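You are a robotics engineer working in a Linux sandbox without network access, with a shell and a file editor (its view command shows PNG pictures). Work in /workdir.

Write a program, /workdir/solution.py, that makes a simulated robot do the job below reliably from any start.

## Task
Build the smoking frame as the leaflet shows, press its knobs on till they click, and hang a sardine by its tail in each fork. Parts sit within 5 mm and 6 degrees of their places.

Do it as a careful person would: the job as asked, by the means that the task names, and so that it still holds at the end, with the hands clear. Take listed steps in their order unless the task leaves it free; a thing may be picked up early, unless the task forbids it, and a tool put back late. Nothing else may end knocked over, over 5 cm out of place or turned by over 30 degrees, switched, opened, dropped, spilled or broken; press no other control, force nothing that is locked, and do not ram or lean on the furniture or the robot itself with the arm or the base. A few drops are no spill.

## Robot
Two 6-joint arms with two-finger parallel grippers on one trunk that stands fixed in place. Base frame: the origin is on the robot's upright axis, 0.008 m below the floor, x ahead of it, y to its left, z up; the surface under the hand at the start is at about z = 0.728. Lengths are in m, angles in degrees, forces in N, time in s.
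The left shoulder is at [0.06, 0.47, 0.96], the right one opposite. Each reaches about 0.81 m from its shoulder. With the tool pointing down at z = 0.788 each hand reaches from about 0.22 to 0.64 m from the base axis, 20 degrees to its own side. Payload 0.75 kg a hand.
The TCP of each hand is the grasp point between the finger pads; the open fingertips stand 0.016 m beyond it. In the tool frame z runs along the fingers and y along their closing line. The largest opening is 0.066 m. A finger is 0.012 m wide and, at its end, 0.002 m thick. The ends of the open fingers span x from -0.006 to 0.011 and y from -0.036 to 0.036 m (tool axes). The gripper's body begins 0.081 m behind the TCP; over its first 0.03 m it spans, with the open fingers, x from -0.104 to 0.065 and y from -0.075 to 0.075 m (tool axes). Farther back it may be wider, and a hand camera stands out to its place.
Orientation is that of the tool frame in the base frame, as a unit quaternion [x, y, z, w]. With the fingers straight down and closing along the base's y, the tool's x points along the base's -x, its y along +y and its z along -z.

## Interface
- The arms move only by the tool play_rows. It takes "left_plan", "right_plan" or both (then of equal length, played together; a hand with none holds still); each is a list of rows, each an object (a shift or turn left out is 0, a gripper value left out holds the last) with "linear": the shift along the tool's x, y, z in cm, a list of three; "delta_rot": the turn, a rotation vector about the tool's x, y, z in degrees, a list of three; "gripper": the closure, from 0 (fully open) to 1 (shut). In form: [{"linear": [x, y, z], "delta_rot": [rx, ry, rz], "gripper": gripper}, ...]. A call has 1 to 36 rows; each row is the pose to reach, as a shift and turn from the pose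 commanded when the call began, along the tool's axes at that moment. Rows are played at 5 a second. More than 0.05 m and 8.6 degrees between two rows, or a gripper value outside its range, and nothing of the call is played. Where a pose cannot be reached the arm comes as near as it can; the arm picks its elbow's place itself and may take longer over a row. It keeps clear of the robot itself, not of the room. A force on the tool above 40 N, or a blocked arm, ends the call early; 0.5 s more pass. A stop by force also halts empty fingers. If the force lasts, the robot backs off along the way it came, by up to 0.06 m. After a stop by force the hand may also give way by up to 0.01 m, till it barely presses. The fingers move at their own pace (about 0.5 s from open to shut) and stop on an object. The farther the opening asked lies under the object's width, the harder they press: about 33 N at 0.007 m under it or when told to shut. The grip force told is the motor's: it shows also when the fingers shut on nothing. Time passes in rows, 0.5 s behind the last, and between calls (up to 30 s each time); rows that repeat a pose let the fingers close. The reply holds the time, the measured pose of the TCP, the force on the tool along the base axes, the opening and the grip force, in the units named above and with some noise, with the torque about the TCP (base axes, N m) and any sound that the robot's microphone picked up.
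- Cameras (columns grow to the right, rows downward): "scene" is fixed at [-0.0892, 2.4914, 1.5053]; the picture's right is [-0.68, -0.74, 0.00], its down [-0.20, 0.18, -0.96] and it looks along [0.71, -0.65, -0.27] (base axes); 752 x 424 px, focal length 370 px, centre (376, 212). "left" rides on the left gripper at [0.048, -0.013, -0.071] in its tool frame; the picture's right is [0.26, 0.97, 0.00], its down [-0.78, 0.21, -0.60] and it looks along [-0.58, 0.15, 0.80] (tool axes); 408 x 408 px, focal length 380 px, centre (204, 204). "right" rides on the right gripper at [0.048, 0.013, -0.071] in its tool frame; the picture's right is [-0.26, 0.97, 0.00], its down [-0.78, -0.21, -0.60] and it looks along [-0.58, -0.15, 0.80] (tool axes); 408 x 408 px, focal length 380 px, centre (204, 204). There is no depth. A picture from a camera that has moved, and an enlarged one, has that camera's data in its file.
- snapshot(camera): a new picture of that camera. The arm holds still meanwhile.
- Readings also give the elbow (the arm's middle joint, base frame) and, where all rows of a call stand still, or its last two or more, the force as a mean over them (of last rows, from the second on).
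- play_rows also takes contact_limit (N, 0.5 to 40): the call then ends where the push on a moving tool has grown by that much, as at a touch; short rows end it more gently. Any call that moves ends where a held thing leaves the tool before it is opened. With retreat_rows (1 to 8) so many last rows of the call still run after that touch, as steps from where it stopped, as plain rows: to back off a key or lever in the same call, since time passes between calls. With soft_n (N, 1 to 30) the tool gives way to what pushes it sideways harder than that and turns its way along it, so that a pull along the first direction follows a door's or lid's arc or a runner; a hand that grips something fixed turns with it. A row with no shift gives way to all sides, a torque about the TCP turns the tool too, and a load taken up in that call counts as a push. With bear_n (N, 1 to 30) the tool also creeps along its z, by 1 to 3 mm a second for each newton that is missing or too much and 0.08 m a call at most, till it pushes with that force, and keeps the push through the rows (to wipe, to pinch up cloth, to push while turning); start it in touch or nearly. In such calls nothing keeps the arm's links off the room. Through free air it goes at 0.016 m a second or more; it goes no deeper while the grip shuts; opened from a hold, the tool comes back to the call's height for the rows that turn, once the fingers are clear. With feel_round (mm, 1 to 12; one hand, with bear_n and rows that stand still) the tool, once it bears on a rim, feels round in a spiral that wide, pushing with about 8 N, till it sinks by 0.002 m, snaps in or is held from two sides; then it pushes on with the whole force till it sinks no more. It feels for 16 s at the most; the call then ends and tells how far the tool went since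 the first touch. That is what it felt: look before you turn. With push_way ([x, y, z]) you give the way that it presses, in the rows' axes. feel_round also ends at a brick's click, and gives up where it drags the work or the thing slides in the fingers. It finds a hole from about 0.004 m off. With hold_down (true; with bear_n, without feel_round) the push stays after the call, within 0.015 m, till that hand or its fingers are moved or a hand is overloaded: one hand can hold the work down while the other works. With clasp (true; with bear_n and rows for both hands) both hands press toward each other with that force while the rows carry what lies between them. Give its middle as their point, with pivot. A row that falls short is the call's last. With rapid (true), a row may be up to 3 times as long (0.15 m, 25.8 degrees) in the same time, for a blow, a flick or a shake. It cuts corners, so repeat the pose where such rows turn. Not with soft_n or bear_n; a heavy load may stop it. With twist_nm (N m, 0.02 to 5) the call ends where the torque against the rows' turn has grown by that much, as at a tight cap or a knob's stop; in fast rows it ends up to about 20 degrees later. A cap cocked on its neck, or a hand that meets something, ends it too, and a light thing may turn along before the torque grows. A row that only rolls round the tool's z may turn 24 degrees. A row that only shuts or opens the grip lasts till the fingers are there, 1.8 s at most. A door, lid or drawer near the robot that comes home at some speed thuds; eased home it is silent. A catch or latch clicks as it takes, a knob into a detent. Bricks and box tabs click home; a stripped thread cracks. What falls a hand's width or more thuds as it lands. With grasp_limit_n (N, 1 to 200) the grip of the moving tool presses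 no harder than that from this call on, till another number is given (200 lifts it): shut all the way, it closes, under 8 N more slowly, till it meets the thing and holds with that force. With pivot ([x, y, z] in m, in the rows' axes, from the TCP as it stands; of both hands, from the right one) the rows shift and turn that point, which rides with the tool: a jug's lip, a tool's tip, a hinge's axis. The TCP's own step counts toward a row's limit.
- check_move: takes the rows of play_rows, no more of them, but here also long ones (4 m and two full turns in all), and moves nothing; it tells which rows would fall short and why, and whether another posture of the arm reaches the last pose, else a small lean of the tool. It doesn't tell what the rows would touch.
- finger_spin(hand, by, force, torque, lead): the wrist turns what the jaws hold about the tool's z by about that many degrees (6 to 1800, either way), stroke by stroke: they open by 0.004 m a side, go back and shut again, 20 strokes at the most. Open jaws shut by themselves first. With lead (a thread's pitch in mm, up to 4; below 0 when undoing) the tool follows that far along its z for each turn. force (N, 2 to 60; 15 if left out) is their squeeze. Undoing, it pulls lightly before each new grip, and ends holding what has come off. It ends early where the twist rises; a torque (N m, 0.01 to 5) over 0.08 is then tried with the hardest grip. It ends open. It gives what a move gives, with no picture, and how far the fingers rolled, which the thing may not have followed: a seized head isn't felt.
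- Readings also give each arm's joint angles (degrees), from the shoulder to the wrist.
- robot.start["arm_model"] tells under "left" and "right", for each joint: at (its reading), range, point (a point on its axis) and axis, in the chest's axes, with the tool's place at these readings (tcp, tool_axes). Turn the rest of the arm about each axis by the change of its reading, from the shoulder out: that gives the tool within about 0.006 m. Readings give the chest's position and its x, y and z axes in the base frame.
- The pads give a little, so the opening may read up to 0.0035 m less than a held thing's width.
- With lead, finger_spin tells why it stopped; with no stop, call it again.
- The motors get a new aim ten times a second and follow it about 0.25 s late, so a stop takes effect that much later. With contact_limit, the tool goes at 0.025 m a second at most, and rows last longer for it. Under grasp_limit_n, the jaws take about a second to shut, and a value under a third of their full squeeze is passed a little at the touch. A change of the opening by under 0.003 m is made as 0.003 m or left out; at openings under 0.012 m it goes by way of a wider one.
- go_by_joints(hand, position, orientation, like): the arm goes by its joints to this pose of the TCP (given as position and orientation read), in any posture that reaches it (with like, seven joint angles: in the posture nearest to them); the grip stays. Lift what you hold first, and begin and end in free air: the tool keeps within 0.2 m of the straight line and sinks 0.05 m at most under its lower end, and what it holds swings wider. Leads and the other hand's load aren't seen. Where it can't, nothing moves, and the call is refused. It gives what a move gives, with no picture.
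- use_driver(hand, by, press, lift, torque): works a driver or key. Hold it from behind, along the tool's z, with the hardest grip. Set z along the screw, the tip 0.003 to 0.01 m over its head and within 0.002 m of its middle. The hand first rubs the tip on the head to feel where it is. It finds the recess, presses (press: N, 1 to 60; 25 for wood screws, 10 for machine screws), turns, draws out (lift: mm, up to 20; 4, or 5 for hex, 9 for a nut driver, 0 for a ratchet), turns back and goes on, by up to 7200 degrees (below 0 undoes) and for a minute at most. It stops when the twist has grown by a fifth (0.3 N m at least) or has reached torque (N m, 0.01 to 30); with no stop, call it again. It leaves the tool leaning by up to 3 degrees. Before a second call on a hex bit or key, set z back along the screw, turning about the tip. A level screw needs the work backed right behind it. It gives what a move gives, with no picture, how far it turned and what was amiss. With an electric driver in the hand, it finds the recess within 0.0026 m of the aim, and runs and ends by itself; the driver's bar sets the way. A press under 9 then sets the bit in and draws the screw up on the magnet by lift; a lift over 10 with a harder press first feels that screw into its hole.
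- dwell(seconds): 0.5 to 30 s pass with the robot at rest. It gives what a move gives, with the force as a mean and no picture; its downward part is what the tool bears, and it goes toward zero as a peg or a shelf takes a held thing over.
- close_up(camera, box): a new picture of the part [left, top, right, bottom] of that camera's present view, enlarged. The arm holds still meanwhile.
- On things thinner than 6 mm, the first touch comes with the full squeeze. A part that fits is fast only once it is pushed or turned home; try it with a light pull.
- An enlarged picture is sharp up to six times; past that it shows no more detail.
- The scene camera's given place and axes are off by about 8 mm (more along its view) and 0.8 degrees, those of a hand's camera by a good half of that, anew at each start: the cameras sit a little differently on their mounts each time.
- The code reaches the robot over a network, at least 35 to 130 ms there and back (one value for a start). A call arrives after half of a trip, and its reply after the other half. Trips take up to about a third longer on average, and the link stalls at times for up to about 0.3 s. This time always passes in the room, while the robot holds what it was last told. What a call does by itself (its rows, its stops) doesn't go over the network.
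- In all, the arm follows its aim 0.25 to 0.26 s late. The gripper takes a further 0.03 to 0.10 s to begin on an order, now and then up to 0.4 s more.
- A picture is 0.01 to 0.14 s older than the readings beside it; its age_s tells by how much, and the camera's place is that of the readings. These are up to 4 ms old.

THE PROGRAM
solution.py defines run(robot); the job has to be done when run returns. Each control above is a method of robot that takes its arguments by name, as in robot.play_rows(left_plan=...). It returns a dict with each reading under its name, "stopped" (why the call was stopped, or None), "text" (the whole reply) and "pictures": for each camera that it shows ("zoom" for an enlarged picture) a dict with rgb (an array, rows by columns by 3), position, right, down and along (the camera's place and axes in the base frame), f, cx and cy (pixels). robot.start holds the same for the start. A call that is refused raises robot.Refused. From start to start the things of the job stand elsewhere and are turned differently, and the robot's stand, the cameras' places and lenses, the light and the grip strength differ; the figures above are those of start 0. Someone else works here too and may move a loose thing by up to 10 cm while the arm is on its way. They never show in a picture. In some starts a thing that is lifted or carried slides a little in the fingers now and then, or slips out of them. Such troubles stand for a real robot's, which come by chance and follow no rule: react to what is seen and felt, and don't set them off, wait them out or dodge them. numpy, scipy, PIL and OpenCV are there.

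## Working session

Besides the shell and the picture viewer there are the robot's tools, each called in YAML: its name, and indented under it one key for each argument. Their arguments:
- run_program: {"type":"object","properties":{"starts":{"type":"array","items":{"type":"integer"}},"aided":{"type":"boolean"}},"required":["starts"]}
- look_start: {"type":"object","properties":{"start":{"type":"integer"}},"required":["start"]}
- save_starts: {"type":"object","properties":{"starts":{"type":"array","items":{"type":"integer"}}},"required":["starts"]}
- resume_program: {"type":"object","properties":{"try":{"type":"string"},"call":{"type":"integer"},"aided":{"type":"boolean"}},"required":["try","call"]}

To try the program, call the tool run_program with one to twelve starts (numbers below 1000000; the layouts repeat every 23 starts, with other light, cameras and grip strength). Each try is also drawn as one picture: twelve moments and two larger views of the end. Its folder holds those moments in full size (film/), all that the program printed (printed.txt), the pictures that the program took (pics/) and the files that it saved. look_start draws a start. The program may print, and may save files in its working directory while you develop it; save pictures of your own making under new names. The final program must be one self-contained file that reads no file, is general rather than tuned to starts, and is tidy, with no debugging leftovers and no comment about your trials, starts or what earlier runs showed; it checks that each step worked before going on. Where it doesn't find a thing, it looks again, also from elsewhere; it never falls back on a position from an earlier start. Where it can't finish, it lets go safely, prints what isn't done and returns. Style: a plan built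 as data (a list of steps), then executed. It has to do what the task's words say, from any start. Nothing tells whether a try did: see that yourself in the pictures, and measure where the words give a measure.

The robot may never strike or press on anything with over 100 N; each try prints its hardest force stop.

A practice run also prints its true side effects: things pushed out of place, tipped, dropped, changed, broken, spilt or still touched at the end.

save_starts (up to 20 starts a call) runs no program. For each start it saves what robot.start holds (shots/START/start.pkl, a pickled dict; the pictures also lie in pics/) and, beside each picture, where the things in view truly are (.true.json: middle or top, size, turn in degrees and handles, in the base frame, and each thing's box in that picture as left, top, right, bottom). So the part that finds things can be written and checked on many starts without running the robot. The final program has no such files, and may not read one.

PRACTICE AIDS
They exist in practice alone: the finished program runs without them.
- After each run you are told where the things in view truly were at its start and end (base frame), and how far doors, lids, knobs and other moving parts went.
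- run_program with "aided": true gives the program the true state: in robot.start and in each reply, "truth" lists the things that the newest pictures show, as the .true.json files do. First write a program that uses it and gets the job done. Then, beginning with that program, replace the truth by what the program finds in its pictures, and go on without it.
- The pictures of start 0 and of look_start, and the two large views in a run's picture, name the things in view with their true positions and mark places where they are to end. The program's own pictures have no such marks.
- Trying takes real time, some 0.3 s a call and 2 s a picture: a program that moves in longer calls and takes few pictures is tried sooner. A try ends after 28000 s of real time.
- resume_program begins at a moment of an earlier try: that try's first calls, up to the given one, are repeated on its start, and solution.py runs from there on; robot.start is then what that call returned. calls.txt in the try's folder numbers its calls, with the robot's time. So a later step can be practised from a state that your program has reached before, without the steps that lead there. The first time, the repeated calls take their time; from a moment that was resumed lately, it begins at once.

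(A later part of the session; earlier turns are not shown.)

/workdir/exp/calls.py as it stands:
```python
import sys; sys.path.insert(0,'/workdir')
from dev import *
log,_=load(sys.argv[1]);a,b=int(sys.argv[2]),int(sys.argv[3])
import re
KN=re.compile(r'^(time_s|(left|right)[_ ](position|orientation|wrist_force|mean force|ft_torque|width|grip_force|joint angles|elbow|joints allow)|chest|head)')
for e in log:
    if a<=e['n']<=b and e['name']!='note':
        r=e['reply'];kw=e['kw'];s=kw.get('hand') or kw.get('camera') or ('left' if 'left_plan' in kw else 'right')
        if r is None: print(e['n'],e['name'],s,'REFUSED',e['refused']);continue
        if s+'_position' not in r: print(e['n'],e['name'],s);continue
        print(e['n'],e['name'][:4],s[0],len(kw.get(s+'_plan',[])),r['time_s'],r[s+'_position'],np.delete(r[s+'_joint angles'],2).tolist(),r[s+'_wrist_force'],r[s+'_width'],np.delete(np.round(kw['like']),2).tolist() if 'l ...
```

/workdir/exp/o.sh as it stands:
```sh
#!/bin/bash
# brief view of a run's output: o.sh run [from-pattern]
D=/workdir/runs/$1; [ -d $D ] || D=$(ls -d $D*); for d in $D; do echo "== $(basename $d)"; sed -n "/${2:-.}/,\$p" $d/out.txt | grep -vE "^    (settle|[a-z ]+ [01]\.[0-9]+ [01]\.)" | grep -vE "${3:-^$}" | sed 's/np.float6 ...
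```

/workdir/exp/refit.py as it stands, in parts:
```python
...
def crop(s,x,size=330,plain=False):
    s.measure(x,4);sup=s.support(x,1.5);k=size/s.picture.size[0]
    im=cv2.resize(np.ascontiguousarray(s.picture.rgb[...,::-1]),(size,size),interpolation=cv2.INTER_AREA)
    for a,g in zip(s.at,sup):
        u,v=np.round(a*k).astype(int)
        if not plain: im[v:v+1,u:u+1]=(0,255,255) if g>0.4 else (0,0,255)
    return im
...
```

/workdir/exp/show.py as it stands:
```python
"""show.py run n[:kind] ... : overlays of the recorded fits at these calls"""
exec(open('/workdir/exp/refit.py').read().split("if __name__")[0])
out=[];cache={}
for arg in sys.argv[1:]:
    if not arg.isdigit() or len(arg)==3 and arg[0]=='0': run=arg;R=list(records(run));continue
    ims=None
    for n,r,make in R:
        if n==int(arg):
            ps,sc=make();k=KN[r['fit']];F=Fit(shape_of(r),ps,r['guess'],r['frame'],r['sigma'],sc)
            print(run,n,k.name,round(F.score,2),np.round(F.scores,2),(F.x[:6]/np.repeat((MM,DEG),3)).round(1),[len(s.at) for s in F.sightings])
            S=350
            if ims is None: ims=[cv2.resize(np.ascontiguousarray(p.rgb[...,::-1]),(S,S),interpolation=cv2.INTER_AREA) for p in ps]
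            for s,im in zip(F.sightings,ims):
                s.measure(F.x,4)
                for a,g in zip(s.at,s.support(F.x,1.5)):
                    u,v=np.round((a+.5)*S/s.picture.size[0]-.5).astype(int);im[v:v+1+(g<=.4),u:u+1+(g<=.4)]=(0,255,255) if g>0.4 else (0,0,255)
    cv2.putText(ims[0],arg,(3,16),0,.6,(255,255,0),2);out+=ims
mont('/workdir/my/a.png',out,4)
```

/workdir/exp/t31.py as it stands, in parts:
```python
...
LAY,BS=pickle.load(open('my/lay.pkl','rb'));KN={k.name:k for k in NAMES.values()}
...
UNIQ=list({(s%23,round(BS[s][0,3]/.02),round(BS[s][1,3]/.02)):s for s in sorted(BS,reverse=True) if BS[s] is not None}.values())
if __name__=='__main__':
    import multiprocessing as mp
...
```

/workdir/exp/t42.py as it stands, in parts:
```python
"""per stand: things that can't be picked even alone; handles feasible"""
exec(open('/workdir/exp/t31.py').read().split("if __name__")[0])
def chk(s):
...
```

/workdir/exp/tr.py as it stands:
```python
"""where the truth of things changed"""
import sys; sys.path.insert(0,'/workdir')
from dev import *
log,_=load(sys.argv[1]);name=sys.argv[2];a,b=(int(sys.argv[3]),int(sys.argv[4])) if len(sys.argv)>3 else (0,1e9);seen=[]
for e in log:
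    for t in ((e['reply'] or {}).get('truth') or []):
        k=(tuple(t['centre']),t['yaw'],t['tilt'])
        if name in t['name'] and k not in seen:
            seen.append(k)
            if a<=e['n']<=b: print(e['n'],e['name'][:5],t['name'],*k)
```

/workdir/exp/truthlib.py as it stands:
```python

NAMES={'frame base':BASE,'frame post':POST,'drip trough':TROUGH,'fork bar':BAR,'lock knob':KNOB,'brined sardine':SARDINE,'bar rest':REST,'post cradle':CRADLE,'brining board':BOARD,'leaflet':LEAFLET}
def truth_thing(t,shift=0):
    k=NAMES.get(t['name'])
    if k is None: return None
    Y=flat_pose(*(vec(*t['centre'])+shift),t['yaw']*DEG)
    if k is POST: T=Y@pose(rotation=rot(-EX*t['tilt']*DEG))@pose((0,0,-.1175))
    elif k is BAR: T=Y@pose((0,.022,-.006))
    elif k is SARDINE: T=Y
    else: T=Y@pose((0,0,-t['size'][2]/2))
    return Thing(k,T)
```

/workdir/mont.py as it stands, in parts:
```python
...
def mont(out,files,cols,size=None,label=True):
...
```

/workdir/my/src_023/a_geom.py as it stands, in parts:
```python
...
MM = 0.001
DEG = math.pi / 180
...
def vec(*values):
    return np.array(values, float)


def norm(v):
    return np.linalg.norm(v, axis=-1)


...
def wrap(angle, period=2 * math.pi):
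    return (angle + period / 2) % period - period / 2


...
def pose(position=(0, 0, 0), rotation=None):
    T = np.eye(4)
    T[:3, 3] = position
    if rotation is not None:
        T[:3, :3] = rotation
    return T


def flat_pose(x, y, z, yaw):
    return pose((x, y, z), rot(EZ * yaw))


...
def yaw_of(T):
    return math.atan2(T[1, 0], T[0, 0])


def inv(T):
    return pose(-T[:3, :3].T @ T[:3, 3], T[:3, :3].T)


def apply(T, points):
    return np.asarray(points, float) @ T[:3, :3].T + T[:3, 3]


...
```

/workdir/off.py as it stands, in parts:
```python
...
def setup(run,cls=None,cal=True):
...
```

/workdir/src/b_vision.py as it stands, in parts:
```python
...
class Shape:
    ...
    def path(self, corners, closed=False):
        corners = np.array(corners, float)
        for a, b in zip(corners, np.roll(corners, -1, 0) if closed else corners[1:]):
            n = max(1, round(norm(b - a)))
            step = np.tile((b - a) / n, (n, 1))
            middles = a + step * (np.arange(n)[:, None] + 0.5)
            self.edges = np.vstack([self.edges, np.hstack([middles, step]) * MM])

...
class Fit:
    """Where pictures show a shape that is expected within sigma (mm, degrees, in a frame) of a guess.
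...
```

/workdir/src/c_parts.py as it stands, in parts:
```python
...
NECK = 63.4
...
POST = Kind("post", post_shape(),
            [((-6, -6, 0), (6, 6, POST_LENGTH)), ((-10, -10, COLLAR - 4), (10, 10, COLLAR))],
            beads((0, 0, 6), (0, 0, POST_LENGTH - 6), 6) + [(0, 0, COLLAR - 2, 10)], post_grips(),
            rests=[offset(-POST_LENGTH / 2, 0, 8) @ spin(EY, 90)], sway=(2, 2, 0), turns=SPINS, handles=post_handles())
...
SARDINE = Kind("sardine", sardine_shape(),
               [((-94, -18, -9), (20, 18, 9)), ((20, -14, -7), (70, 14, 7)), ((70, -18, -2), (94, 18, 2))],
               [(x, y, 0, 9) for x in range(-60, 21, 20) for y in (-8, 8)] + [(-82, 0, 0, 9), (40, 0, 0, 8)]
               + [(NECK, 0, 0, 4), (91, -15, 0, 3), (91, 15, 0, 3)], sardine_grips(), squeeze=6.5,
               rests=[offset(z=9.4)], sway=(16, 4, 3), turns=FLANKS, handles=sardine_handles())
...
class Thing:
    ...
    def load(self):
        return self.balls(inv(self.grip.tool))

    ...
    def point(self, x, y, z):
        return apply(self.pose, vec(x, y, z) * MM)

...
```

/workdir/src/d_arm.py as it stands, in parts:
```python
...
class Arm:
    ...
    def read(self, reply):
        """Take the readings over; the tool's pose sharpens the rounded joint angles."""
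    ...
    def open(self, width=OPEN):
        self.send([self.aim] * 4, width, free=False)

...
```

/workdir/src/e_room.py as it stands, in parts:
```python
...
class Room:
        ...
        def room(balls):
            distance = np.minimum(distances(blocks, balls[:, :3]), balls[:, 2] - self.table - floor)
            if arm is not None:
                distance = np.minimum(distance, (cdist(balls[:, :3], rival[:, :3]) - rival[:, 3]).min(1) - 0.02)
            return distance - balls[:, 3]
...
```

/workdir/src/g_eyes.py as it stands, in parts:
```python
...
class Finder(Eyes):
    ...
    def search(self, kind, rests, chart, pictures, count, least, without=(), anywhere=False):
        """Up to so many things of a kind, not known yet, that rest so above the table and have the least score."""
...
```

View /workdir/my/b.png

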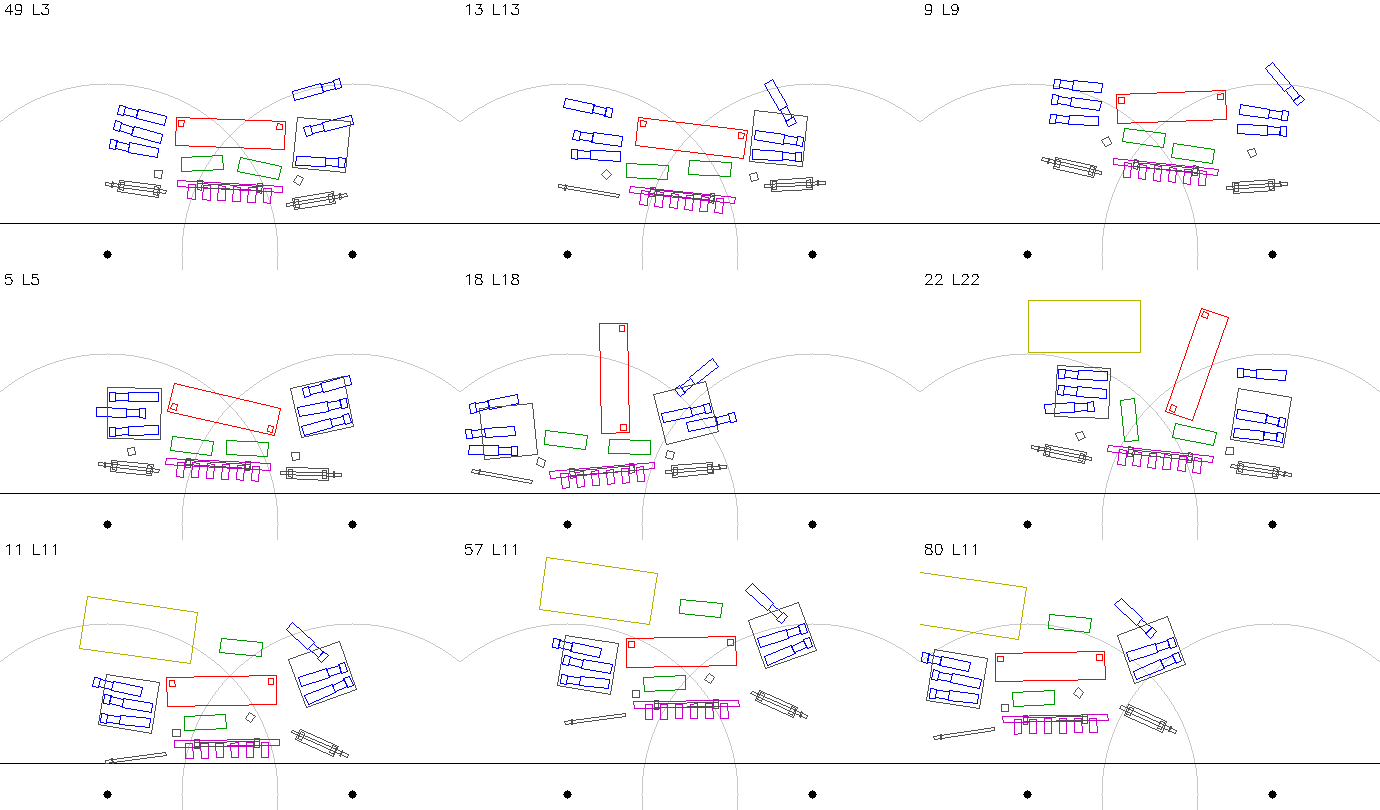

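```bash
cd /workdir && cat > exp/t43.py <<'E'
exec(open('/workdir/exp/t31.py').read().split("if __name__")[0])
import collections
cnt=collections.Counter((s%23,round(BS[s][0,3]/.02),round(BS[s][1,3]/.02)) for s in BS if BS[s] is not None)
rows=[]
for s in UNIQ:
    B=BS[s];o=[]
    for n,T in LAY[s%23]:
        if n!='sardine': continue
        t=Thing(SARDINE,B@T);sh=min((vec(.06,y,0) for y in(.47,-.47)),key=lambda p:norm((t.middle-p)[:2]))
        r=[norm((t.point(x,0,0)-sh)[:2]) for x in(-75,-20,60)];d=t.middle-sh
        if r[1]>.6: o.append((min(r),f'{r[0]:.3f}/{r[1]:.3f}/{r[2]:.3f} a{wrap(yaw_of(t.pose)-math.atan2(d[1],d[0]),math.pi)/DEG:+3.0f} z{(t.pose[2,3]-B[2,3])/MM:.0f}'))
    if o: rows.append((max(o)[0],s,cnt[(s%23,round(B[0,3]/.02),round(B[1,3]/.02))],' | '.join(x[1].replace('0.','.') for x in sorted(o,reverse=True)[:3])))
tot=sum(cnt.values());c=0
for r,s,n,o in sorted(rows,reverse=True): c+=n;print(f'{s:2d} L{s%23:<2d} n{n} {100*c/tot:.0f}%',o)
print(tot,len(UNIQ))
E
python3 exp/t43.py
```

```text
26 L3  n1 1% .787/.826/.887 a-42 z8 | .686/.705/.739 a+66 z18 | .605/.631/.676 a+58 z18
80 L11 n1 2% .813/.799/.785 a+78 z12 | .755/.732/.704 a+68 z18 | .690/.669/.645 a+71 z18
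18 L18 n3 6% .723/.719/.720 a-89 z12 | .563/.609/.678 a-31 z19
59 L13 n1 7% .719/.734/.762 a-70 z11 | .709/.678/.638 a-59 z18 | .731/.690/.635 a+45 z11
57 L11 n1 8% .818/.771/.705 a+34 z12 | .617/.620/.633 a-83 z18
16 L16 n2 11% .698/.710/.735 a+73 z16 | .614/.607/.607 a+88 z19
15 L15 n3 14% .726/.711/.695 a-77 z9
17 L17 n1 16% .689/.718/.766 a-55 z13 | .653/.631/.607 a+70 z19 | .688/.650/.599 a+49 z19
10 L10 n1 17% .791/.747/.685 a+39 z13 | .747/.719/.684 a-62 z19 | .689/.661/.626 a-63 z19
 3 L3  n1 18% .680/.684/.698 a-82 z8 | .621/.613/.609 a-85 z18
65 L19 n1 19% .679/.698/.732 a-66 z8 | .715/.686/.650 a+62 z18
47 L1  n1 20% .739/.711/.675 a-62 z18 | .718/.688/.652 a-61 z18 | .637/.692/.772 a +3 z13
44 L21 n1 22% .670/.706/.764 a-45 z12 | .667/.619/.551 a+30 z19
 0 L0  n1 23% .801/.747/.669 a-12 z13 | .625/.604/.583 a+72 z19
 9 L9  n4 28% .695/.680/.667 a-78 z18 | .712/.671/.615 a+44 z13 | .629/.616/.605 a-80 z18
51 L5  n1 29% .665/.663/.668 a+88 z18
75 L6  n1 30% .659/.714/.794 a -1 z13 | .718/.681/.631 a-50 z19 | .669/.631/.580 a-49 z19
48 L2  n1 31% .657/.673/.703 a+69 z13
73 L4  n1 33% .672/.662/.655 a+83 z19 | .615/.622/.641 a+78 z11
66 L20 n1 34% .654/.650/.651 a-89 z9 | .640/.672/.724 a+51 z9
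20 L20 n2 36% .649/.688/.748 a+42 z9 | .645/.649/.664 a+81 z9
49 L3  n2 39% .650/.648/.655 a-87 z8
39 L16 n1 40% .644/.660/.691 a+69 z16
 6 L6  n3 43% .642/.693/.768 a-21 z13
35 L12 n1 45% .642/.637/.640 a-90 z18 | .746/.701/.637 a+36 z8
33 L10 n3 48% .755/.705/.634 a+27 z13 | .629/.608/.587 a-73 z19
28 L5  n1 49% .631/.634/.647 a+82 z18
 2 L2  n1 51% .627/.635/.655 a+77 z13
25 L2  n2 53% .612/.607/.608 a-89 z13
 4 L4  n3 57% .622/.612/.606 a+84 z19
22 L22 n1 58% .641/.620/.597 a-72 z19
40 L17 n3 61% .593/.636/.703 a-35 z13
21 L21 n2 64% .579/.629/.702 a-24 z12
12 L12 n2 66% .683/.640/.579 a+40 z8
23 L0  n3 70% .632/.607/.578 a-67 z19 | .703/.650/.574 a+17 z13
45 L22 n2 72% .575/.608/.661 a+50 z19
14 L14 n1 73% .573/.622/.695 a+25 z14
11 L11 n1 75% .675/.626/.558 a+31 z12
19 L19 n2 77% .645/.603/.546 a+43 z18
13 L13 n2 80% .665/.613/.536 a+17 z11
83 48
```

```bash
cd /workdir && exp/o.sh 024_start9 "sardine at .145 .* try 1" | sed -n 17,62p | cut -c1-100; python3 exp/show.py 024_start9 542 621
```

```text
 LOST sardine 514
 fit 520 anchor [-1.1 -0.7 -2.2 6.4 0.1 -0.5] 0.83
 fit 520 sardine [ 0.2 -16.3 1.7 -6.6 0.3 0.5] 0.78
 sits [ 0.2 -16.3 1.7 -6.6 0.3 0.5]
the sardine at +145 try 1 call 520
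 fit 527 sardine [-0.2 0.8 0.1 0. 0. -0.1] 0.74
 shut 34.3
 put right ((0.3), ([ 49., 44., 103., 73., -74., -31.])) call 532
 fit 542 anchor [-2. 0.2 -0.7 2.9 0. 0.1] 0.74
 fit 542 sardine [-5.9 1.3 -3. 0.6 2.2 0.5] 0.67
 hover off 9.6 3.6
 fit 549 anchor [-0.6 -0.1 -0.9 1.8 0.1 0.1] 0.76
 fit 549 sardine [ 1.8 -0.3 1. -1.7 -0.6 -0.2] 0.76
 hover off 0.8 1.7
 lag 0.7 [ 0.6 -0.4 0.2] [-3.1 -3.2 1.4]
 lag 0.5 [0.5 0.3 1.2] [-2.3 -2.5 0.8]
 lag 1.1 [ 0.9 -0.7 0.1] [-1.9 -2.8 1.1]
 lag 1.3 [ 0.9 -1.5 -0.5] [-3.2 -3.5 2.6]
 fit 560 anchor [-1.1 4.2 0.6 -5.2 0.1 0.5] 0.7
 fit 560 sardine [ 1.2 0.7 2.9 2.2 -5.6 0.8] 0.76
 end off 9.2 [4.3225 8.4235]
 fit 567 anchor [-1.1 0.3 0.4 -3. 0.2 0. ] 0.67
 fit 567 sardine [-0.9 2.5 0.4 -0.3 8.3 -0.5] 0.74
 hover off 8.6 2.6
 fit 577 anchor [ 0.3 0.4 -0.3 -1.4 -0.1 0. ] 0.71
 fit 577 sardine [ 1.3 -2.3 -0.3 -1.7 0.7 -0.1] 0.69
 hover off 2.6 1.6
 lag 0.7 [ 0.9 0.7 -0.2] [-2.8 -3.2 1.2]
 lag 0.8 [0.9 0.3 0.2] [-3.2 -2.7 1.8]
 lag 0.5 [ 0.6 0.3 -0. ] [-4. -3.3 2.4]
 lag 0.2 [0.2 0.2 0.2] [-3.4 -3.6 2. ]
 fit 588 anchor [-0.6 0. 0.1 -1.1 0. 0. ] 0.67
 fit 588 sardine [-1.1 1.4 -0.7 1.8 0.3 -0. ] 0.66
 end off 1.6 [1.4779 1.5002]
 fit 600 anchor [-0.3 -2.4 -0.4 0.3 -0. -0.2] 0.68
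 fit 600 sardine [ 2.2 -8.8 -7. -1. -0.3 0.6] 0.58
 sits [ 2.2 -8.8 -7. -1. -0.3 0.6]
the sardine at -87 try 1 call 600
 fit 606 sardine [-0.5 -0.2 0.2 0. 0. -0.1] 0.79
 shut 33.8
 put right ((8.0), ([ 54., 66., 52., 78., -51., -62.])) call 610
 fit 621 anchor [ 0.8 -0.3 -2.2 5.3 -0.1 -0.3] 0.72
 fit 621 sardine [-4.8 2.5 -2.7 -0.9 3. 2. ] 0.69
 hover off 9.0 6.6
 fit 627 anchor [ 0.5 0. -1.4 2.7 -0.1 -0.1] 0.73
 fit 627 sardine [ 0.7 -1.1 1.3 0.3 -1.1 -0.7] 0.67
024_start9 542 base 0.74 [0.75 0.75 0.77 0.4 ] [-2.   0.2 -0.7  2.9  0.   0.1] [743, 311, 572, 18]
024_start9 542 sardine 0.68 [0.76 0.71 0.72 0.67] [-5.8  1.3 -3.   0.6  2.2  0.6] [209, 194, 183, 139]
024_start9 621 base 0.71 [0.84 0.66 0.67 0.  ] [ 0.8 -0.3 -2.1  5.3 -0.1 -0.3] [742, 79, 588, 0]
024_start9 621 sardine 0.69 [0.7  0.63 0.7  0.67] [-4.8  2.5 -2.8 -0.9  3.   2. ] [174, 133, 228, 171]
```

View /workdir/my/a.png

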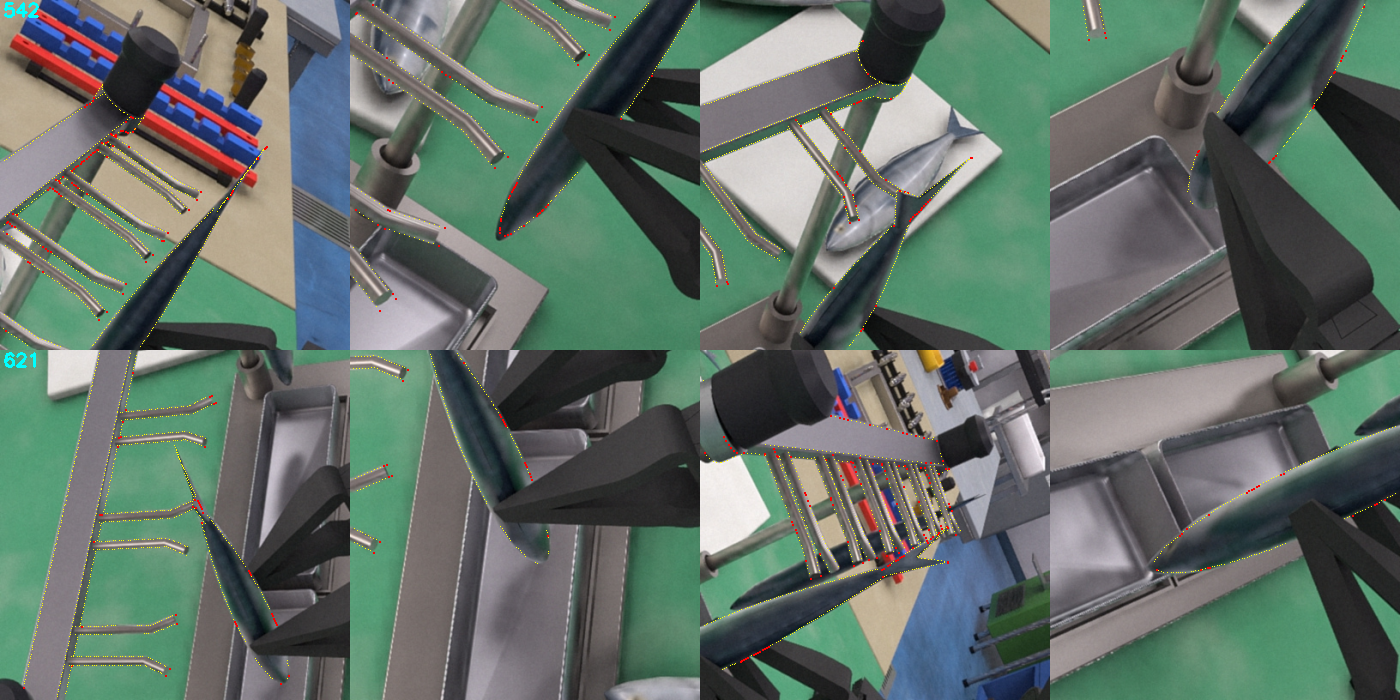

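```bash
cd /workdir && for s in 9 1 7 13 49; do echo "== $s"; python3 exp/tr.py 024_start$s "fork bar" 380 900 | awk '{printf "%s:%s,%s ", $1,$7,$9}' | tr -d ')' | cut -c1-500; echo; done; python3 exp/tr.py 024_start9 "knob" 420 640 | awk '{printf "%s:%s%s%s,%s ", $1,$5,$6,$7,$9}' | cut -c1-900; echo;  python3 exp/tr.py 024_start9 "frame post" 420 640 | awk '{printf "%s:%s%s%s,%s ", $1,$5,$6,$7,$9}' | cut -c1-600
```

```text
== 9
414:0.942,0 420:0.941,1 421:0.942,0 422:0.941,1 423:0.942,1 460:0.942,1 461:0.942,1 464:0.942,0 465:0.942,1 467:0.942,0 468:0.943,2 507:0.942,0 508:0.942,0 510:0.942,1 512:0.94,6 514:0.94,7 552:0.94,8 553:0.941,2 554:0.942,1 555:0.942,1 589:0.942,0 592:0.941,1 595:0.941,5 596:0.94,6 630:0.94,7 631:0.94,8 632:0.942,0 

== 1
413:0.94,0 414:0.94,0 419:0.94,1 421:0.94,1 463:0.94,0 499:0.939,1 500:0.939,1 507:0.939,1 552:0.939,2 678:0.939,2 

== 7
391:0.935,1 392:0.935,1 394:0.935,0 432:0.935,0 463:0.935,0 547:0.935,2 

== 13
428:0.94,1 429:0.94,1 431:0.94,0 468:0.94,0 473:0.94,1 474:0.94,1 518:0.94,1 568:0.939,2 670:0.94,1 703:0.939,2 771:0.94,1 772:0.939,2 773:0.94,2 774:0.94,2 775:0.94,2 776:0.94,2 777:0.94,2 780:0.939,2 

== 49
380:0.94,0 413:0.94,0 417:0.94,1 418:0.94,0 420:0.94,0 422:0.94,1 451:0.94,1 453:0.939,1 454:0.94,1 455:0.94,0 501:0.94,1 543:0.94,1 544:0.939,2 545:0.939,2 579:0.939,2 704:0.939,2 705:0.94,2 706:0.94,2 707:0.94,2 708:0.94,2 709:0.939,2 710:0.939,2 711:0.939,2 712:0.939,2 713:0.94,1 714:0.94,1 715:0.939,2 

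420:(0.645,0.094,0.961),0 421:(0.648,0.092,0.962),1 422:(0.644,0.095,0.96),1 423:(0.647,0.093,0.96),1 424:(0.649,0.092,0.96),0 442:(0.439,-0.381,0.817),0 443:(0.533,-0.271,0.99),0 451:(0.534,-0.27,0.977),0 452:(0.533,-0.269,0.979),0 453:(0.534,-0.272,0.979),0 454:(0.534,-0.271,0.979),0 455:(0.533,-0.269,0.972),1 456:(0.535,-0.27,0.968),0 460:(0.647,0.09,0.96),1 460:(0.53,-0.272,0.962),0 461:(0.648,0.091,0.96),1 461:(0.532,-0.272,0.964),1 462:(0.529,-0.272,0.961),1 463:(0.648,0.091,0.96),0 463:(0.532,-0.272,0.963),2 464:(0.529,-0.273,0.961),2 466:(0.528,-0.273,0.961),2 467:(0.648,0.092,0.96),0 467:(0.532,-0.272,0.964),3 468:(0.647,0.089,0.964),2 468:(0.528,-0.273,0.96),2 469:(0.648,0.092,0.961),0 469:(0.531,-0.271,0.965),2 470:(0.649,0.093,0.961),0 470:(0.534,-0.27,0.961),0 507:(0.648,0.091,0.961),1 507:(0.533,-0.272,0.961),1 508:(0.648,0.093,0.961),0 512:(0.646,0.093,0.962),3 512:(0.531,

420:(0.647,0.093,0.844),1 420:(0.534,-0.269,0.844),1 422:(0.647,0.094,0.844),1 422:(0.534,-0.269,0.844),0 423:(0.648,0.093,0.844),1 460:(0.648,0.091,0.844),1 460:(0.532,-0.271,0.844),1 461:(0.648,0.092,0.844),1 461:(0.533,-0.271,0.844),1 462:(0.532,-0.271,0.844),1 466:(0.532,-0.271,0.844),2 467:(0.534,-0.27,0.844),1 468:(0.648,0.091,0.844),1 468:(0.531,-0.271,0.844),2 469:(0.648,0.092,0.844),0 469:(0.533,-0.27,0.844),1 470:(0.649,0.093,0.844),0 470:(0.534,-0.27,0.844),0 507:(0.648,0.092,0.844),1 507:(0.534,-0.271,0.844),1 510:(0.648,0.093,0.844),0 512:(0.648,0.093,0.844),1 553:(0.649,0.092,0.8
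```

```bash
cd /workdir && exp/o.sh 024_start9 "knob at -190 .* try 1" "lag" | sed -n 1,48p | cut -c1-110; python3 exp/calls.py 024_start9 419 424 | cut -c1-200; python3 exp/calls.py 024_start9 459 471 | cut -c1-200; python3 exp/calls.py 024_start9 0 800 | grep -o "^[0-9]* .*heard.*" | sed 's/ .*\[.heard/ heard/'
```

```text
== 024_start9
the knob at -190 try 1 call 390
 fit 396 knob [ 0.1 -0.7 -0.1 -0. -0. 0. ] 0.73
 shut 26.2
 put left ((0.7), ([35., 43., 52., -9., 35., 12.])) call 401
 fit 409 anchor [-0.3 -1.6 0.5 0.1 0.2 0. ] 0.81
 fit 409 post [-0.1 -0.1 -0. -0. -0.1 -0. ] 0.8
 fit 409 knob [ 0.1 -0.2 -1.7 0.2 0.1 -0.1] 0.78
 hover off 2.6 0.3
 fit 419 anchor [ 0.2 0.6 -0.1 -0.1 0.1 -0.2] 0.88
 fit 419 post [ 0. -0. 0. 0. -0. -0.] 0.8
 fit 419 knob [0.2 0.5 0.8 0.1 2.3 0. ] 0.66
 end off 0.6 [0.6275 2.1674]
 bear [ -0. -0. -14.] [ 4.2 -2.2 15.7] [0.6435 0.0919 0.9736] 0.0261
 rest [-0.4 1.1 0. ] [0.6455 0.0897 0.975 ]
 bear [ -0. -0. -20.] [ 8.7 -6.2 22.3] [0.6425 0.0926 0.9723] 0.0262
 rest [ 1.1 0.5 -0.9] [0.6447 0.0907 0.9725]
 fit 432 anchor [ 0.1 -0.9 0.8 -0. 0. 0.1] 0.8
 fit 432 post [ 0.1 0.2 0. -0. -0. 0. ] 0.73
 fit 432 knob [-0.2 -0.2 0.5 0.2 -0.1 -0. ] 0.6
 sits [-0.2 -0.2 0.5 0.2 -0.1 -0. ]
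the knob at +190 try 1 call 432
 fit 438 knob [-0.1 -0.4 0. -0. 0. -0. ] 0.81
 shut 26.4
 put right ((0.1), ([ 22., 21., 77., 2., 67., -11.])) call 442
 fit 450 anchor [ 2. -0.3 -0.1 -0. 0.2 0.3] 0.65
 fit 450 post [-0. -0. 0.1 0.1 -0. 0. ] 0.53
 fit 450 knob [ 1. -1.7 0.2 -0. -0.2 -0.1] 0.65
 hover off 1.7 0.5
 fit 459 anchor [ 0.5 0.1 0.1 -0. 0.1 0.2] 0.67
 fit 459 post [-0. 0. 0. 0. -0. -0.] 0.51
 fit 459 knob [ 0.1 0.1 0.1 0.2 0. -0. ] 0.61
 end off 0.5 [0.4392 0.3355]
 bear [ -0. -0. -14.] [4.6 3.2 2.7] [ 0.527 -0.273 0.9768] 0.0264
 rest [ 1.6 0.6 -1.7] [ 0.5295 -0.2732 0.9791]
 bear [ -0. -0. -20.] [ 7. 3.7 11.9] [ 0.5269 -0.2736 0.9759] 0.0264
 rest [ 1.5 0.8 -2.5] [ 0.5288 -0.2729 0.9783]
 bear [ -0. -0. -26.] [ 5.8 3. 14.9] [ 0.5266 -0.2741 0.9758] 0.0264
 rest [ 0.4 0.5 -2.8] [ 0.5291 -0.2735 0.9786]
 bear [ -0. -0. -32.] [ 7. 4.2 19.2] [ 0.526 -0.2743 0.9756] 0.0264
 rest [ 1. 1.1 -2.2] [ 0.5294 -0.2729 0.9784]
 bear [ -0. -0. -36.] [11.5 6.2 23.8] [ 0.5251 -0.2746 0.9744] 0.0264
 rest [-2.1 -0.6 -3.4] [ 0.5284 -0.2728 0.9796]
 fit 475 anchor [-0. 0.5 -0. -0.1 0.2 -0.1] 0.71
 fit 475 post [-0.1 0. -0.1 0. -0. 0. ] 0.58
 fit 475 knob [ 0.2 -0.5 1.9 -0.3 -0.4 -0. ] 0.59
 sits [ 0.2 -0.5 1.9 -0.3 -0.4 -0. ]
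the sardine at -145 try 1 call 475
419 close_up right
420 play l 8 944.2 [0.6428, 0.0905, 0.9725] [35.1, 43.5, 52.4, -12.1, 36.9, 13.5] [4.2, -2.2, 15.7] 0.0261  
421 play l 6 946.0 [0.6447, 0.0883, 0.9738] [35.1, 43.7, 52.4, -11.9, 35.7, 13.3] [-0.4, 1.1, 0.0] 0.0261  
422 play l 8 948.3 [0.6418, 0.0913, 0.9712] [35.1, 43.5, 52.5, -11.9, 37.3, 13.4] [8.7, -6.2, 22.3] 0.0262  ['heard: snap']
423 play l 6 950.1 [0.644, 0.0893, 0.9713] [35.1, 43.7, 52.5, -12.0, 36.1, 13.4] [1.1, 0.5, -0.9] 0.0262  
424 play l 4 951.8 [0.6442, 0.0891, 0.9718] [35.1, 43.7, 52.4, -12.0, 36.1, 13.4] [-6.5, 5.3, -1.5] 0.0442  
459 close_up left
460 play r 8 1037.2 [0.5313, -0.2659, 0.9772] [24.7, 21.7, 77.2, -3.7, 66.4, -8.9] [4.6, 3.2, 2.7] 0.0264  
461 play r 6 1039.1 [0.5337, -0.266, 0.9797] [24.7, 21.7, 76.8, -4.0, 66.2, -8.8] [1.6, 0.6, -1.7] 0.0264  
462 play r 8 1041.3 [0.5312, -0.2666, 0.9764] [24.7, 21.8, 77.2, -3.7, 66.5, -8.8] [7.0, 3.7, 11.9] 0.0264  
463 play r 6 1043.2 [0.533, -0.2658, 0.9789] [24.7, 21.8, 76.9, -3.8, 66.3, -8.8] [1.5, 0.8, -2.5] 0.0264  
464 play r 8 1045.4 [0.531, -0.2671, 0.9763] [24.7, 21.8, 77.2, -3.8, 66.7, -8.8] [5.8, 3.0, 14.9] 0.0264  
465 play r 6 1047.3 [0.5334, -0.2664, 0.9792] [24.7, 21.8, 76.8, -3.9, 66.4, -8.9] [0.4, 0.5, -2.8] 0.0264  
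466 play r 8 1049.6 [0.5304, -0.2674, 0.9759] [24.6, 21.9, 77.0, -3.6, 67.1, -8.9] [7.0, 4.2, 19.2] 0.0264  
467 play r 6 1051.4 [0.5336, -0.2657, 0.979] [24.7, 21.7, 77.0, -3.9, 66.0, -8.8] [1.0, 1.1, -2.2] 0.0264  
468 play r 8 1053.7 [0.5294, -0.2677, 0.9749] [24.6, 21.9, 77.3, -3.7, 67.0, -8.8] [11.5, 6.2, 23.8] 0.0264  ['heard: snap, pop']
469 play r 6 1055.5 [0.5327, -0.2656, 0.9802] [24.7, 21.6, 77.0, -3.8, 66.3, -8.8] [-2.1, -0.6, -3.4] 0.0264  ['heard: pop']
470 play r 4 1057.2 [0.5342, -0.2651, 0.9816] [24.6, 21.5, 76.9, -3.7, 65.8, -9.0] [4.8, 1.8, 0.1] 0.0444  
471 play r 12 1060.2 [0.5225, -0.2745, 1.0418] [24.3, 17.4, 71.7, -3.7, 74.8, -8.7] [-1.6, 1.0, -3.4] 0.0444  
422 heard: snap']
468 heard: snap, pop']
469 heard: pop']
```

```bash
cd /workdir && cat > exp/t44.py <<'E'
import sys; sys.path.insert(0,'/workdir')
from off import *
for d in sorted(glob.glob('runs/02[2-4]*')):
    log=pickle.load(open(d+'/log.pkl','rb'));o=[];rel=[];bar=None;last=None
    for e in log:
        r=e['reply']
        if e['name']=='note' and e['kw'].get('fit')=='sardine' and e['kw']['pose'] is not None and e['kw']['pose'][2,0]>.9:
            k=e['kw'];B=[T for n,T in k['things'] if n=='fork bar'][0];L=inv(B)@k['pose'];n=apply(L,(NECK*MM,0,0))/MM
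            if n[1]>-40: rel.append(f"{e['n']}:{n[0]:.0f},{n[2]:.1f},y{wrap(math.atan2(L[1,1],L[0,1]),math.pi)/DEG:.0f}")
        if r and 'heard' in r['text']:
            s='left' if 'left_plan' in e['kw'] else 'right'
            o.append(f"{e['n']}{e['name'][0]}:{re.search('heard: (.*)',r['text'])[1]}({r[s+'_wrist_force'][2]:.0f})")
    print(d[5:],*o);print('    ',*rel) if '024' in d else 0
E
python3 exp/t44.py
```

```text
022_start1 337p:snap(-1) 379p:snap(19) 442p:pop, pop(1) 527p:snap(20)
022_start13 316p:thud(1)
022_start7 321p:snap(20) 354p:snap(17)
023_start1
023_start13 407p:snap(19) 447p:snap(17)
023_start19 400p:thud(-0)
023_start2 367p:snap(25) 408p:snap(23)
023_start37
023_start7 355p:snap(22) 392p:snap(18)
024_start1 377p:snap(22) 421p:snap(21)
     461:-145,3.9,y-3 470:-145,1.3,y1 505:144,5.3,y10 514:145,-0.3,y-1 550:-86,5.9,y-2 562:-88,1.5,y3 594:86,4.6,y0 602:87,1.3,y-1 636:-30,5.5,y-2 645:-29,1.2,y3 677:29,6.4,y-1 686:29,1.0,y-2
024_start13 432p:snap(20) 477p:snap(21)
     516:-145,4.2,y1 527:-145,1.3,y0 566:144,6.5,y-0 575:148,0.3,y-7 606:-86,4.3,y21 668:-87,5.7,y0 677:-87,2.1,y-3 709:88,4.1,y-22 717:87,0.9,y-0 747:-28,4.7,y0 757:-29,1.0,y-0
024_start18
    
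024_start49 421p:snap(22) 453p:snap(19)
     499:-146,4.5,y0 511:-146,1.4,y1 542:144,5.5,y1 551:145,1.4,y-3 586:-86,4.6,y-1 595:-87,1.5,y0 640:87,4.2,y-12 649:87,1.5,y1 685:-28,4.9,y11 694:-29,0.8,y2
024_start5 401p:snap(18) 447p:snap(19)
    
024_start7 358p:snap(18) 393p:snap(16)
     430:-145,5.2,y0 439:-145,1.7,y4 508:146,5.8,y0 516:145,1.4,y-0 545:-87,4.7,y0 554:-87,1.1,y-1 599:88,4.0,y-9 610:87,0.7,y1 641:-29,4.6,y-2 650:-29,1.0,y-0 678:31,5.1,y1 686:29,0.7,y-0
024_start9 422p:snap(22) 468p:snap, pop(24) 469p:pop(-3)
     506:-145,3.8,y-0 560:144,3.2,y-2 588:144,6.4,y-1 600:147,-5.0,y1
```

```bash
cd /workdir && python3 - <<'E'
import sys; sys.path.insert(0,'/workdir')
from off import *
log=pickle.load(open('runs/024_start49/log.pkl','rb'))
for e in log:
    if e['n'] in(715,716) and e['name']!='note':
        p=e['kw']['right_plan'];print(e['n'],len(p))
        for r in p[:3]+p[-1:]: print('  ',np.round(r['linear'],1),np.round(r['delta_rot'],1))
E
grep -E "^    [a-z ]+ [01]\.|inspected" runs/024_start18/out.txt | cut -c1-70 | tail -14; python3 exp/calls.py 024_start18 115 120 | cut -c1-160; cat exp/refit.py; cat exp/e9.py
```

```text
715 12
   [-0.2  0.9 -0.6] [-1.1 -0.2 -0.7]
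   [-0.2  0.9 -1.1] [-1.1 -0.2 -0.6]
   [-0.2  0.9 -1.8] [-1.1 -0.2 -0.4]
   [ 0.2  0.4 -6.2] [-0.3 -0.   0.2]
716 9
   [-0.4  5.5 -1.8] [-7.3 -0.4 -5.2]
   [-1.2  5.4 -4. ] [-7.5 -0.7 -5.3]
   [-1.8  4.9 -7.1] [-7.5 -0.7 -5.3]
   [-9.1 -2.4 -7.2] [-0.2  5.7  1.9]
    sardine 0.71 0.0 [ 0.4478 -0.0819  0.7466]
    sardine 0.7 0.0 [0.4818 0.0157 0.7464]
    sardine 0.38 0.47 [0.3268 0.7226 0.7464]
    cradle 0.64 0.0 [0.2346 0.7116 0.73  ]
    cradle 0.63 0.0 [ 0.264  -0.0076  0.728 ]
    cradle 0.62 1.0 [ 0.264  -0.0082  0.7286]
    post 0.7 0.0 [0.2379 0.7285 0.7452]
    post 0.67 1.0 [0.238  0.7282 0.7458]
    post 0.45 0.0 [ 0.2657 -0.0254  0.747 ]
     inspected 0.41 [ 0.2671 -0.0236  0.743 ]
    post 0.44 0.0 [ 0.2657 -0.0255  0.7468]
     inspected 0.4 [ 0.2671 -0.0236  0.7431]
    knob 0.64 0.0 [0.3206 0.0782 0.7432]
    knob 0.6 0.0 [0.2922 0.5738 0.744 ]
115 play r 32 280.7 [0.3043, -0.2199, 1.1296] [35.5, -24.7, 110.4, 21.2, 58.3, 97.8] [2.2, 3.2, 1.3] 0.066  
116 snapshot right
117 close_up right
118 close_up right
119 close_up right
120 close_up right
import os; os.environ['OMP_NUM_THREADS']='1';os.environ['OPENBLAS_NUM_THREADS']='1'
import sys; sys.path.insert(0,'/workdir')
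from off import *
exec(open('exp/truthlib.py').read())
KN={k.name:k for k in NAMES.values()}
def crop(s,x,size=330,plain=False):
    s.measure(x,4);sup=s.support(x,1.5);k=size/s.picture.size[0]
    im=cv2.resize(np.ascontiguousarray(s.picture.rgb[...,::-1]),(size,size),interpolation=cv2.INTER_AREA)
    for a,g in zip(s.at,sup):
        u,v=np.round(a*k).astype(int)
        if not plain: im[v:v+1,u:u+1]=(0,255,255) if g>0.4 else (0,0,255)
    return im
def shape_of(r):
    s=Shape()
    for n,T in r.get('members',[(r['fit'],r['guess'])]): s.add(KN[n].shape,inv(r['guess'])@T)
    return s
def records(run):
    L,log,P=setup(run,Eyes);PN={p.n:p for p in P}
    for e in log:
        r=e['kw']
        if e['name']=='note' and 'fit' in r:
            def make(r=r):
                ps=[copy.copy(PN[n]) for n in r['pics']]
                for p,c in zip(ps,r['cams']): p.wobble=r.get('wobble',0.11*DEG if gap(p.camera,c)[0]<1e-4 else 0.01*DEG);p.camera=c
                T,w=r['tools'][L.room.other(ps[0].arm).side]
                return ps,[(HAND,T)]+[(FINGERS[s],T@pose((0,s*w/2,0))) for s in FINGERS]+[(KN[n].shape,X) for n,X in r['things'] if KN[n].shape.solids]
            yield e['n'],r,make
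if __name__=='__main__':
  for run in sys.argv[1:]:
    for n,r,make in records(run):
        ps,sc=make();k=KN[r['fit']];F=Fit(k.shape,ps,r['guess'],r['frame'],r['sigma'],sc)
        W=[Fit(k.shape,ps,r['guess']@pose(d*.025),r['frame'],r['sigma'],sc) for d in(EX,EZ)]
        print(run,n,k.name,len(ps),f'{F.score:.2f} mean {np.mean(F.scores):.2f} wrong',[f'{w.score:.2f}/{gap(w.pose,F.pose)[0]/MM:.0f}' for w in W],flush=True)

def run(robot):
    L=Lookout(robot);a=L.arms[1];L.park(L.arms[0])
    Arm.feel_band=lambda *x:None
    q0=vec(30,30,60,10,55,0)*DEG
    a.by_joints(q0);a.by_joints(q0)
    rng=np.random.default_rng(0);W=vec(0,0,0,1,1,1);F=vec(.6,1.4,.9,.6,.6,.6)
    for mode in('ramp','slow','slower','dither','wdither','long'):
        a.by_joints(q0);r=[]
        for k in range(16):
            t=q0+rng.uniform(-.7,.7,6)*DEG
            if mode=='ramp': a.send([t-x*DEG for x in(0,1,2,2,1.6,1.2,.9,.6,.3,0,0,0)])
            if mode=='slow': a.send([t-x*DEG for x in np.r_[0,1,2,2,np.linspace(1.6,0,20),0,0]])
            if mode=='slower': a.send([t-x*DEG for x in np.r_[0,1,2,2,1.5,1,np.linspace(.7,0,28),0,0]])
            if mode=='dither': a.send([t+x*DEG*F for x in(0,1,1,0,-.8,-.8,.65,.65,-.5,-.5,.4,.4,-.3,-.3,.15,.15,0,0,0)])
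            if mode=='wdither': a.send([t-x*DEG for x in(0,1,2,2,1.6,1.2,.9,.6,.3,0)]+[t+x*DEG*W for x in(.7,-.6,.5,-.4,.3,-.2,.1,0,0)])
            if mode=='long': a.send([t-x*DEG for x in(0,1,2,2,1.6,1.2,.9,.6,.3)+(0,)*20])
            r.append(np.r_[(a.motors-t)/DEG,(a.nominal.forward(a.motors)-a.nominal.forward(t))[:3,3]/MM])
        print(mode,np.mean(r,0).round(2),np.std(r,0).round(2),(np.std(np.diff(r,axis=0),0)/1.41).round(2))
```

```bash
cd /workdir && exp/o.sh 024_start49 "sardine at +29" | sed -n 2,20p | cut -c1-110; python3 exp/calls.py 024_start49 695 713 | cut -c1-170
```

```text
the sardine at +29 try 1 call 694
 slide right post 9.8 [-6. -2. 57.] [ 29. 43. 108. -13. -33. 6.] call 694
 fit 700 post [-0.1 1.9 0. 0. 0. 2.9] 0.79
 shut 11.2
 haul [-6.4 0.9 -0.1] [ 0.25 -2.13 3.62 0.29 -0.07 -0.02] [12.3 5.9 -5.4] 0.0112
 haul [-3.6 4.2 -0.3] [ 0.56 -2.63 4.01 0.01 0.08 -0. ] [12.5 4.7 -5.5] 0.0112
 haul [-3.8 6.6 -0.2] [ 1.05 -2.85 3.51 -0.04 0.36 -0. ] [12.1 3.7 -5.1] 0.0112
 haul [-5.5 8. -0.2] [ 1.62 -2.59 3.81 -0.41 0.2 0.01] [12.9 1.6 -6.2] 0.0112
 haul [-6.3 9.3 0.1] [ 2.31 -2.65 4.02 -0.75 0.14 0.04] [13.5 -1.5 -5.1] 0.0112
 haul [-4.4 10.1 0.5] [ 2.99 -2.28 2.85 -0.94 0.22 -0. ] [12.8 -3.8 -4.2] 0.0112
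 haul [-5.8 10. 0.6] [ 3.79 -2.12 2.54 -0.73 0.12 -0.04] [13.8 -7.7 -4.6] 0.0112
 haul [-4.9 10. 0.6] [ 4.35 -1.75 1.9 -2.04 0.07 0.03] [ 12.7 -10.8 -2.4] 0.0112
 haul [-4. 9.6 0.7] [ 4.91 -1.41 0.81 -2.91 0.12 0.03] [ 9.7 -15.1 0.6] 0.0112
 slid [0.4733 0.0068 0.715 ] -94.20347719845117
the sardine at +29 try 2 call 715
the sardine at +29: a move was refused: row 1 steps farther than a row can; nothing moved
the sardine at +29 try 3 call 716
the sardine at +29: a move was refused: row 1 steps farther than a row can; nothing moved
the sardine at +29 try 4 call 717
695 play l 30 1610.3 [0.2746, 0.5236, 1.2109] [-14.5, -35.5, 95.1, 0.6, 94.3, 0.1] [1.5, 1.2, 2.4] 0.0655  
696 play r 25 1616.0 [0.3802, -0.2536, 0.8094] [41.5, 14.8, 132.6, -69.2, 15.6, 0.2] [2.7, 2.9, -1.9] 0.066  
697 go_b r 0 1617.1 [0.3763, -0.248, 0.8153] [36.4, 12.6, 135.0, -59.2, 3.2, 7.7] [2.7, 2.4, -1.8] 0.066 [36.0, 11.0, 135.0, -58.0, 3.0, 6.0] 
698 go_b r 0 1618.1 [0.3861, -0.2454, 0.8389] [31.4, 9.6, 137.7, -46.1, -8.7, 11.1] [3.0, 3.0, -2.1] 0.066 [31.0, 8.0, 138.0, -46.0, -9.0, 11.0] 
699 play r 14 1621.5 [0.5066, -0.2165, 0.7989] [25.4, 33.9, 120.3, -20.1, -32.9, 10.6] [-3.2, -0.7, 2.3] 0.066  
700 snapshot right
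701 play r 10 1624.6 [0.5369, -0.1953, 0.7777] [25.3, 41.0, 110.4, -26.0, -30.7, 15.2] [-2.8, -1.3, 1.9] 0.0302  
702 play r 8 1626.8 [0.5491, -0.1837, 0.7682] [26.0, 44.0, 105.9, -26.1, -29.3, 16.0] [-2.3, -2.0, 2.2] 0.0273  
703 play r 6 1628.8 [0.5496, -0.1842, 0.7684] [25.9, 44.0, 105.8, -26.1, -29.3, 16.0] [-3.9, -2.7, 3.8] 0.0112  
704 play r 6 1630.7 [0.5456, -0.1846, 0.7685] [26.8, 43.6, 107.3, -20.9, -30.1, 12.6] [12.3, 5.9, -5.4] 0.0112  
705 play r 6 1632.5 [0.5319, -0.1875, 0.769] [28.1, 42.3, 110.7, -15.1, -31.6, 9.1] [12.5, 4.7, -5.5] 0.0112  
706 play r 6 1634.2 [0.5215, -0.1894, 0.7691] [29.2, 41.4, 113.3, -10.2, -33.0, 6.4] [12.1, 3.7, -5.1] 0.0112  
707 play r 6 1636.0 [0.5128, -0.1905, 0.7694] [30.6, 40.5, 115.2, -5.0, -33.4, 3.8] [12.9, 1.6, -6.2] 0.0112  
708 play r 6 1637.9 [0.5033, -0.1914, 0.7692] [32.1, 39.9, 117.3, -0.3, -34.9, 1.4] [13.5, -1.5, -5.1] 0.0112  
709 play r 6 1639.7 [0.4912, -0.1919, 0.769] [33.8, 39.1, 119.6, 4.2, -36.5, 0.0] [12.8, -3.8, -4.2] 0.0112  
710 play r 6 1641.5 [0.4824, -0.1916, 0.7691] [35.4, 38.6, 121.1, 8.3, -37.5, -1.7] [13.8, -7.7, -4.6] 0.0112  
711 play r 6 1643.3 [0.4815, -0.1914, 0.7691] [35.8, 38.5, 121.2, 9.7, -37.6, -2.5] [12.7, -10.8, -2.4] 0.0112  
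712 play r 6 1645.2 [0.4805, -0.1911, 0.769] [35.8, 38.5, 121.3, 9.3, -37.8, -2.0] [9.7, -15.1, 0.6] 0.0112  
713 play r 9 1647.6 [0.4802, -0.1908, 0.7688] [35.8, 38.5, 121.3, 9.2, -37.6, -2.1] [10.4, -13.9, -6.3] 0.0112  
```

```bash
cd /workdir && cat > exp/t45.py <<'E'
exec(open('/workdir/exp/refit.py').read().split("if __name__")[0])
L,log,P=setup('024_start18',Finder);PN={p.n:p for p in P}
ps=[PN[117],PN[118]];out=[]
for turn in(0,180):
    g=flat_pose(.267,-.0236,L.room.table+.01,(95+turn)*DEG)@POST.rests[0]
    F=Fit(POST.shape,ps,g,pose(Thing(POST,g).middle,g[:3,:3]),(4,4,4)+POST.sway);print(F.score,F.scores,F.x)
    if not out or F.score>best: out=[crop(s,F.x,500) for s in F.sightings];best=F.score
mont('my/a.png',out,2)
E
python3 exp/t45.py
```

```text
0.32202940726468365 [np.float64(0.6412908504336855), np.float64(0.6283657190121)] [ 0.002 -0.     0.005  0.022 -0.01   0.     0.    -0.   ]
0.407264947524624 [np.float64(0.7146946689099674), np.float64(0.7103270472426904)] [ 0.003  0.    -0.004 -0.003  0.015 -0.     0.    -0.   ]
```

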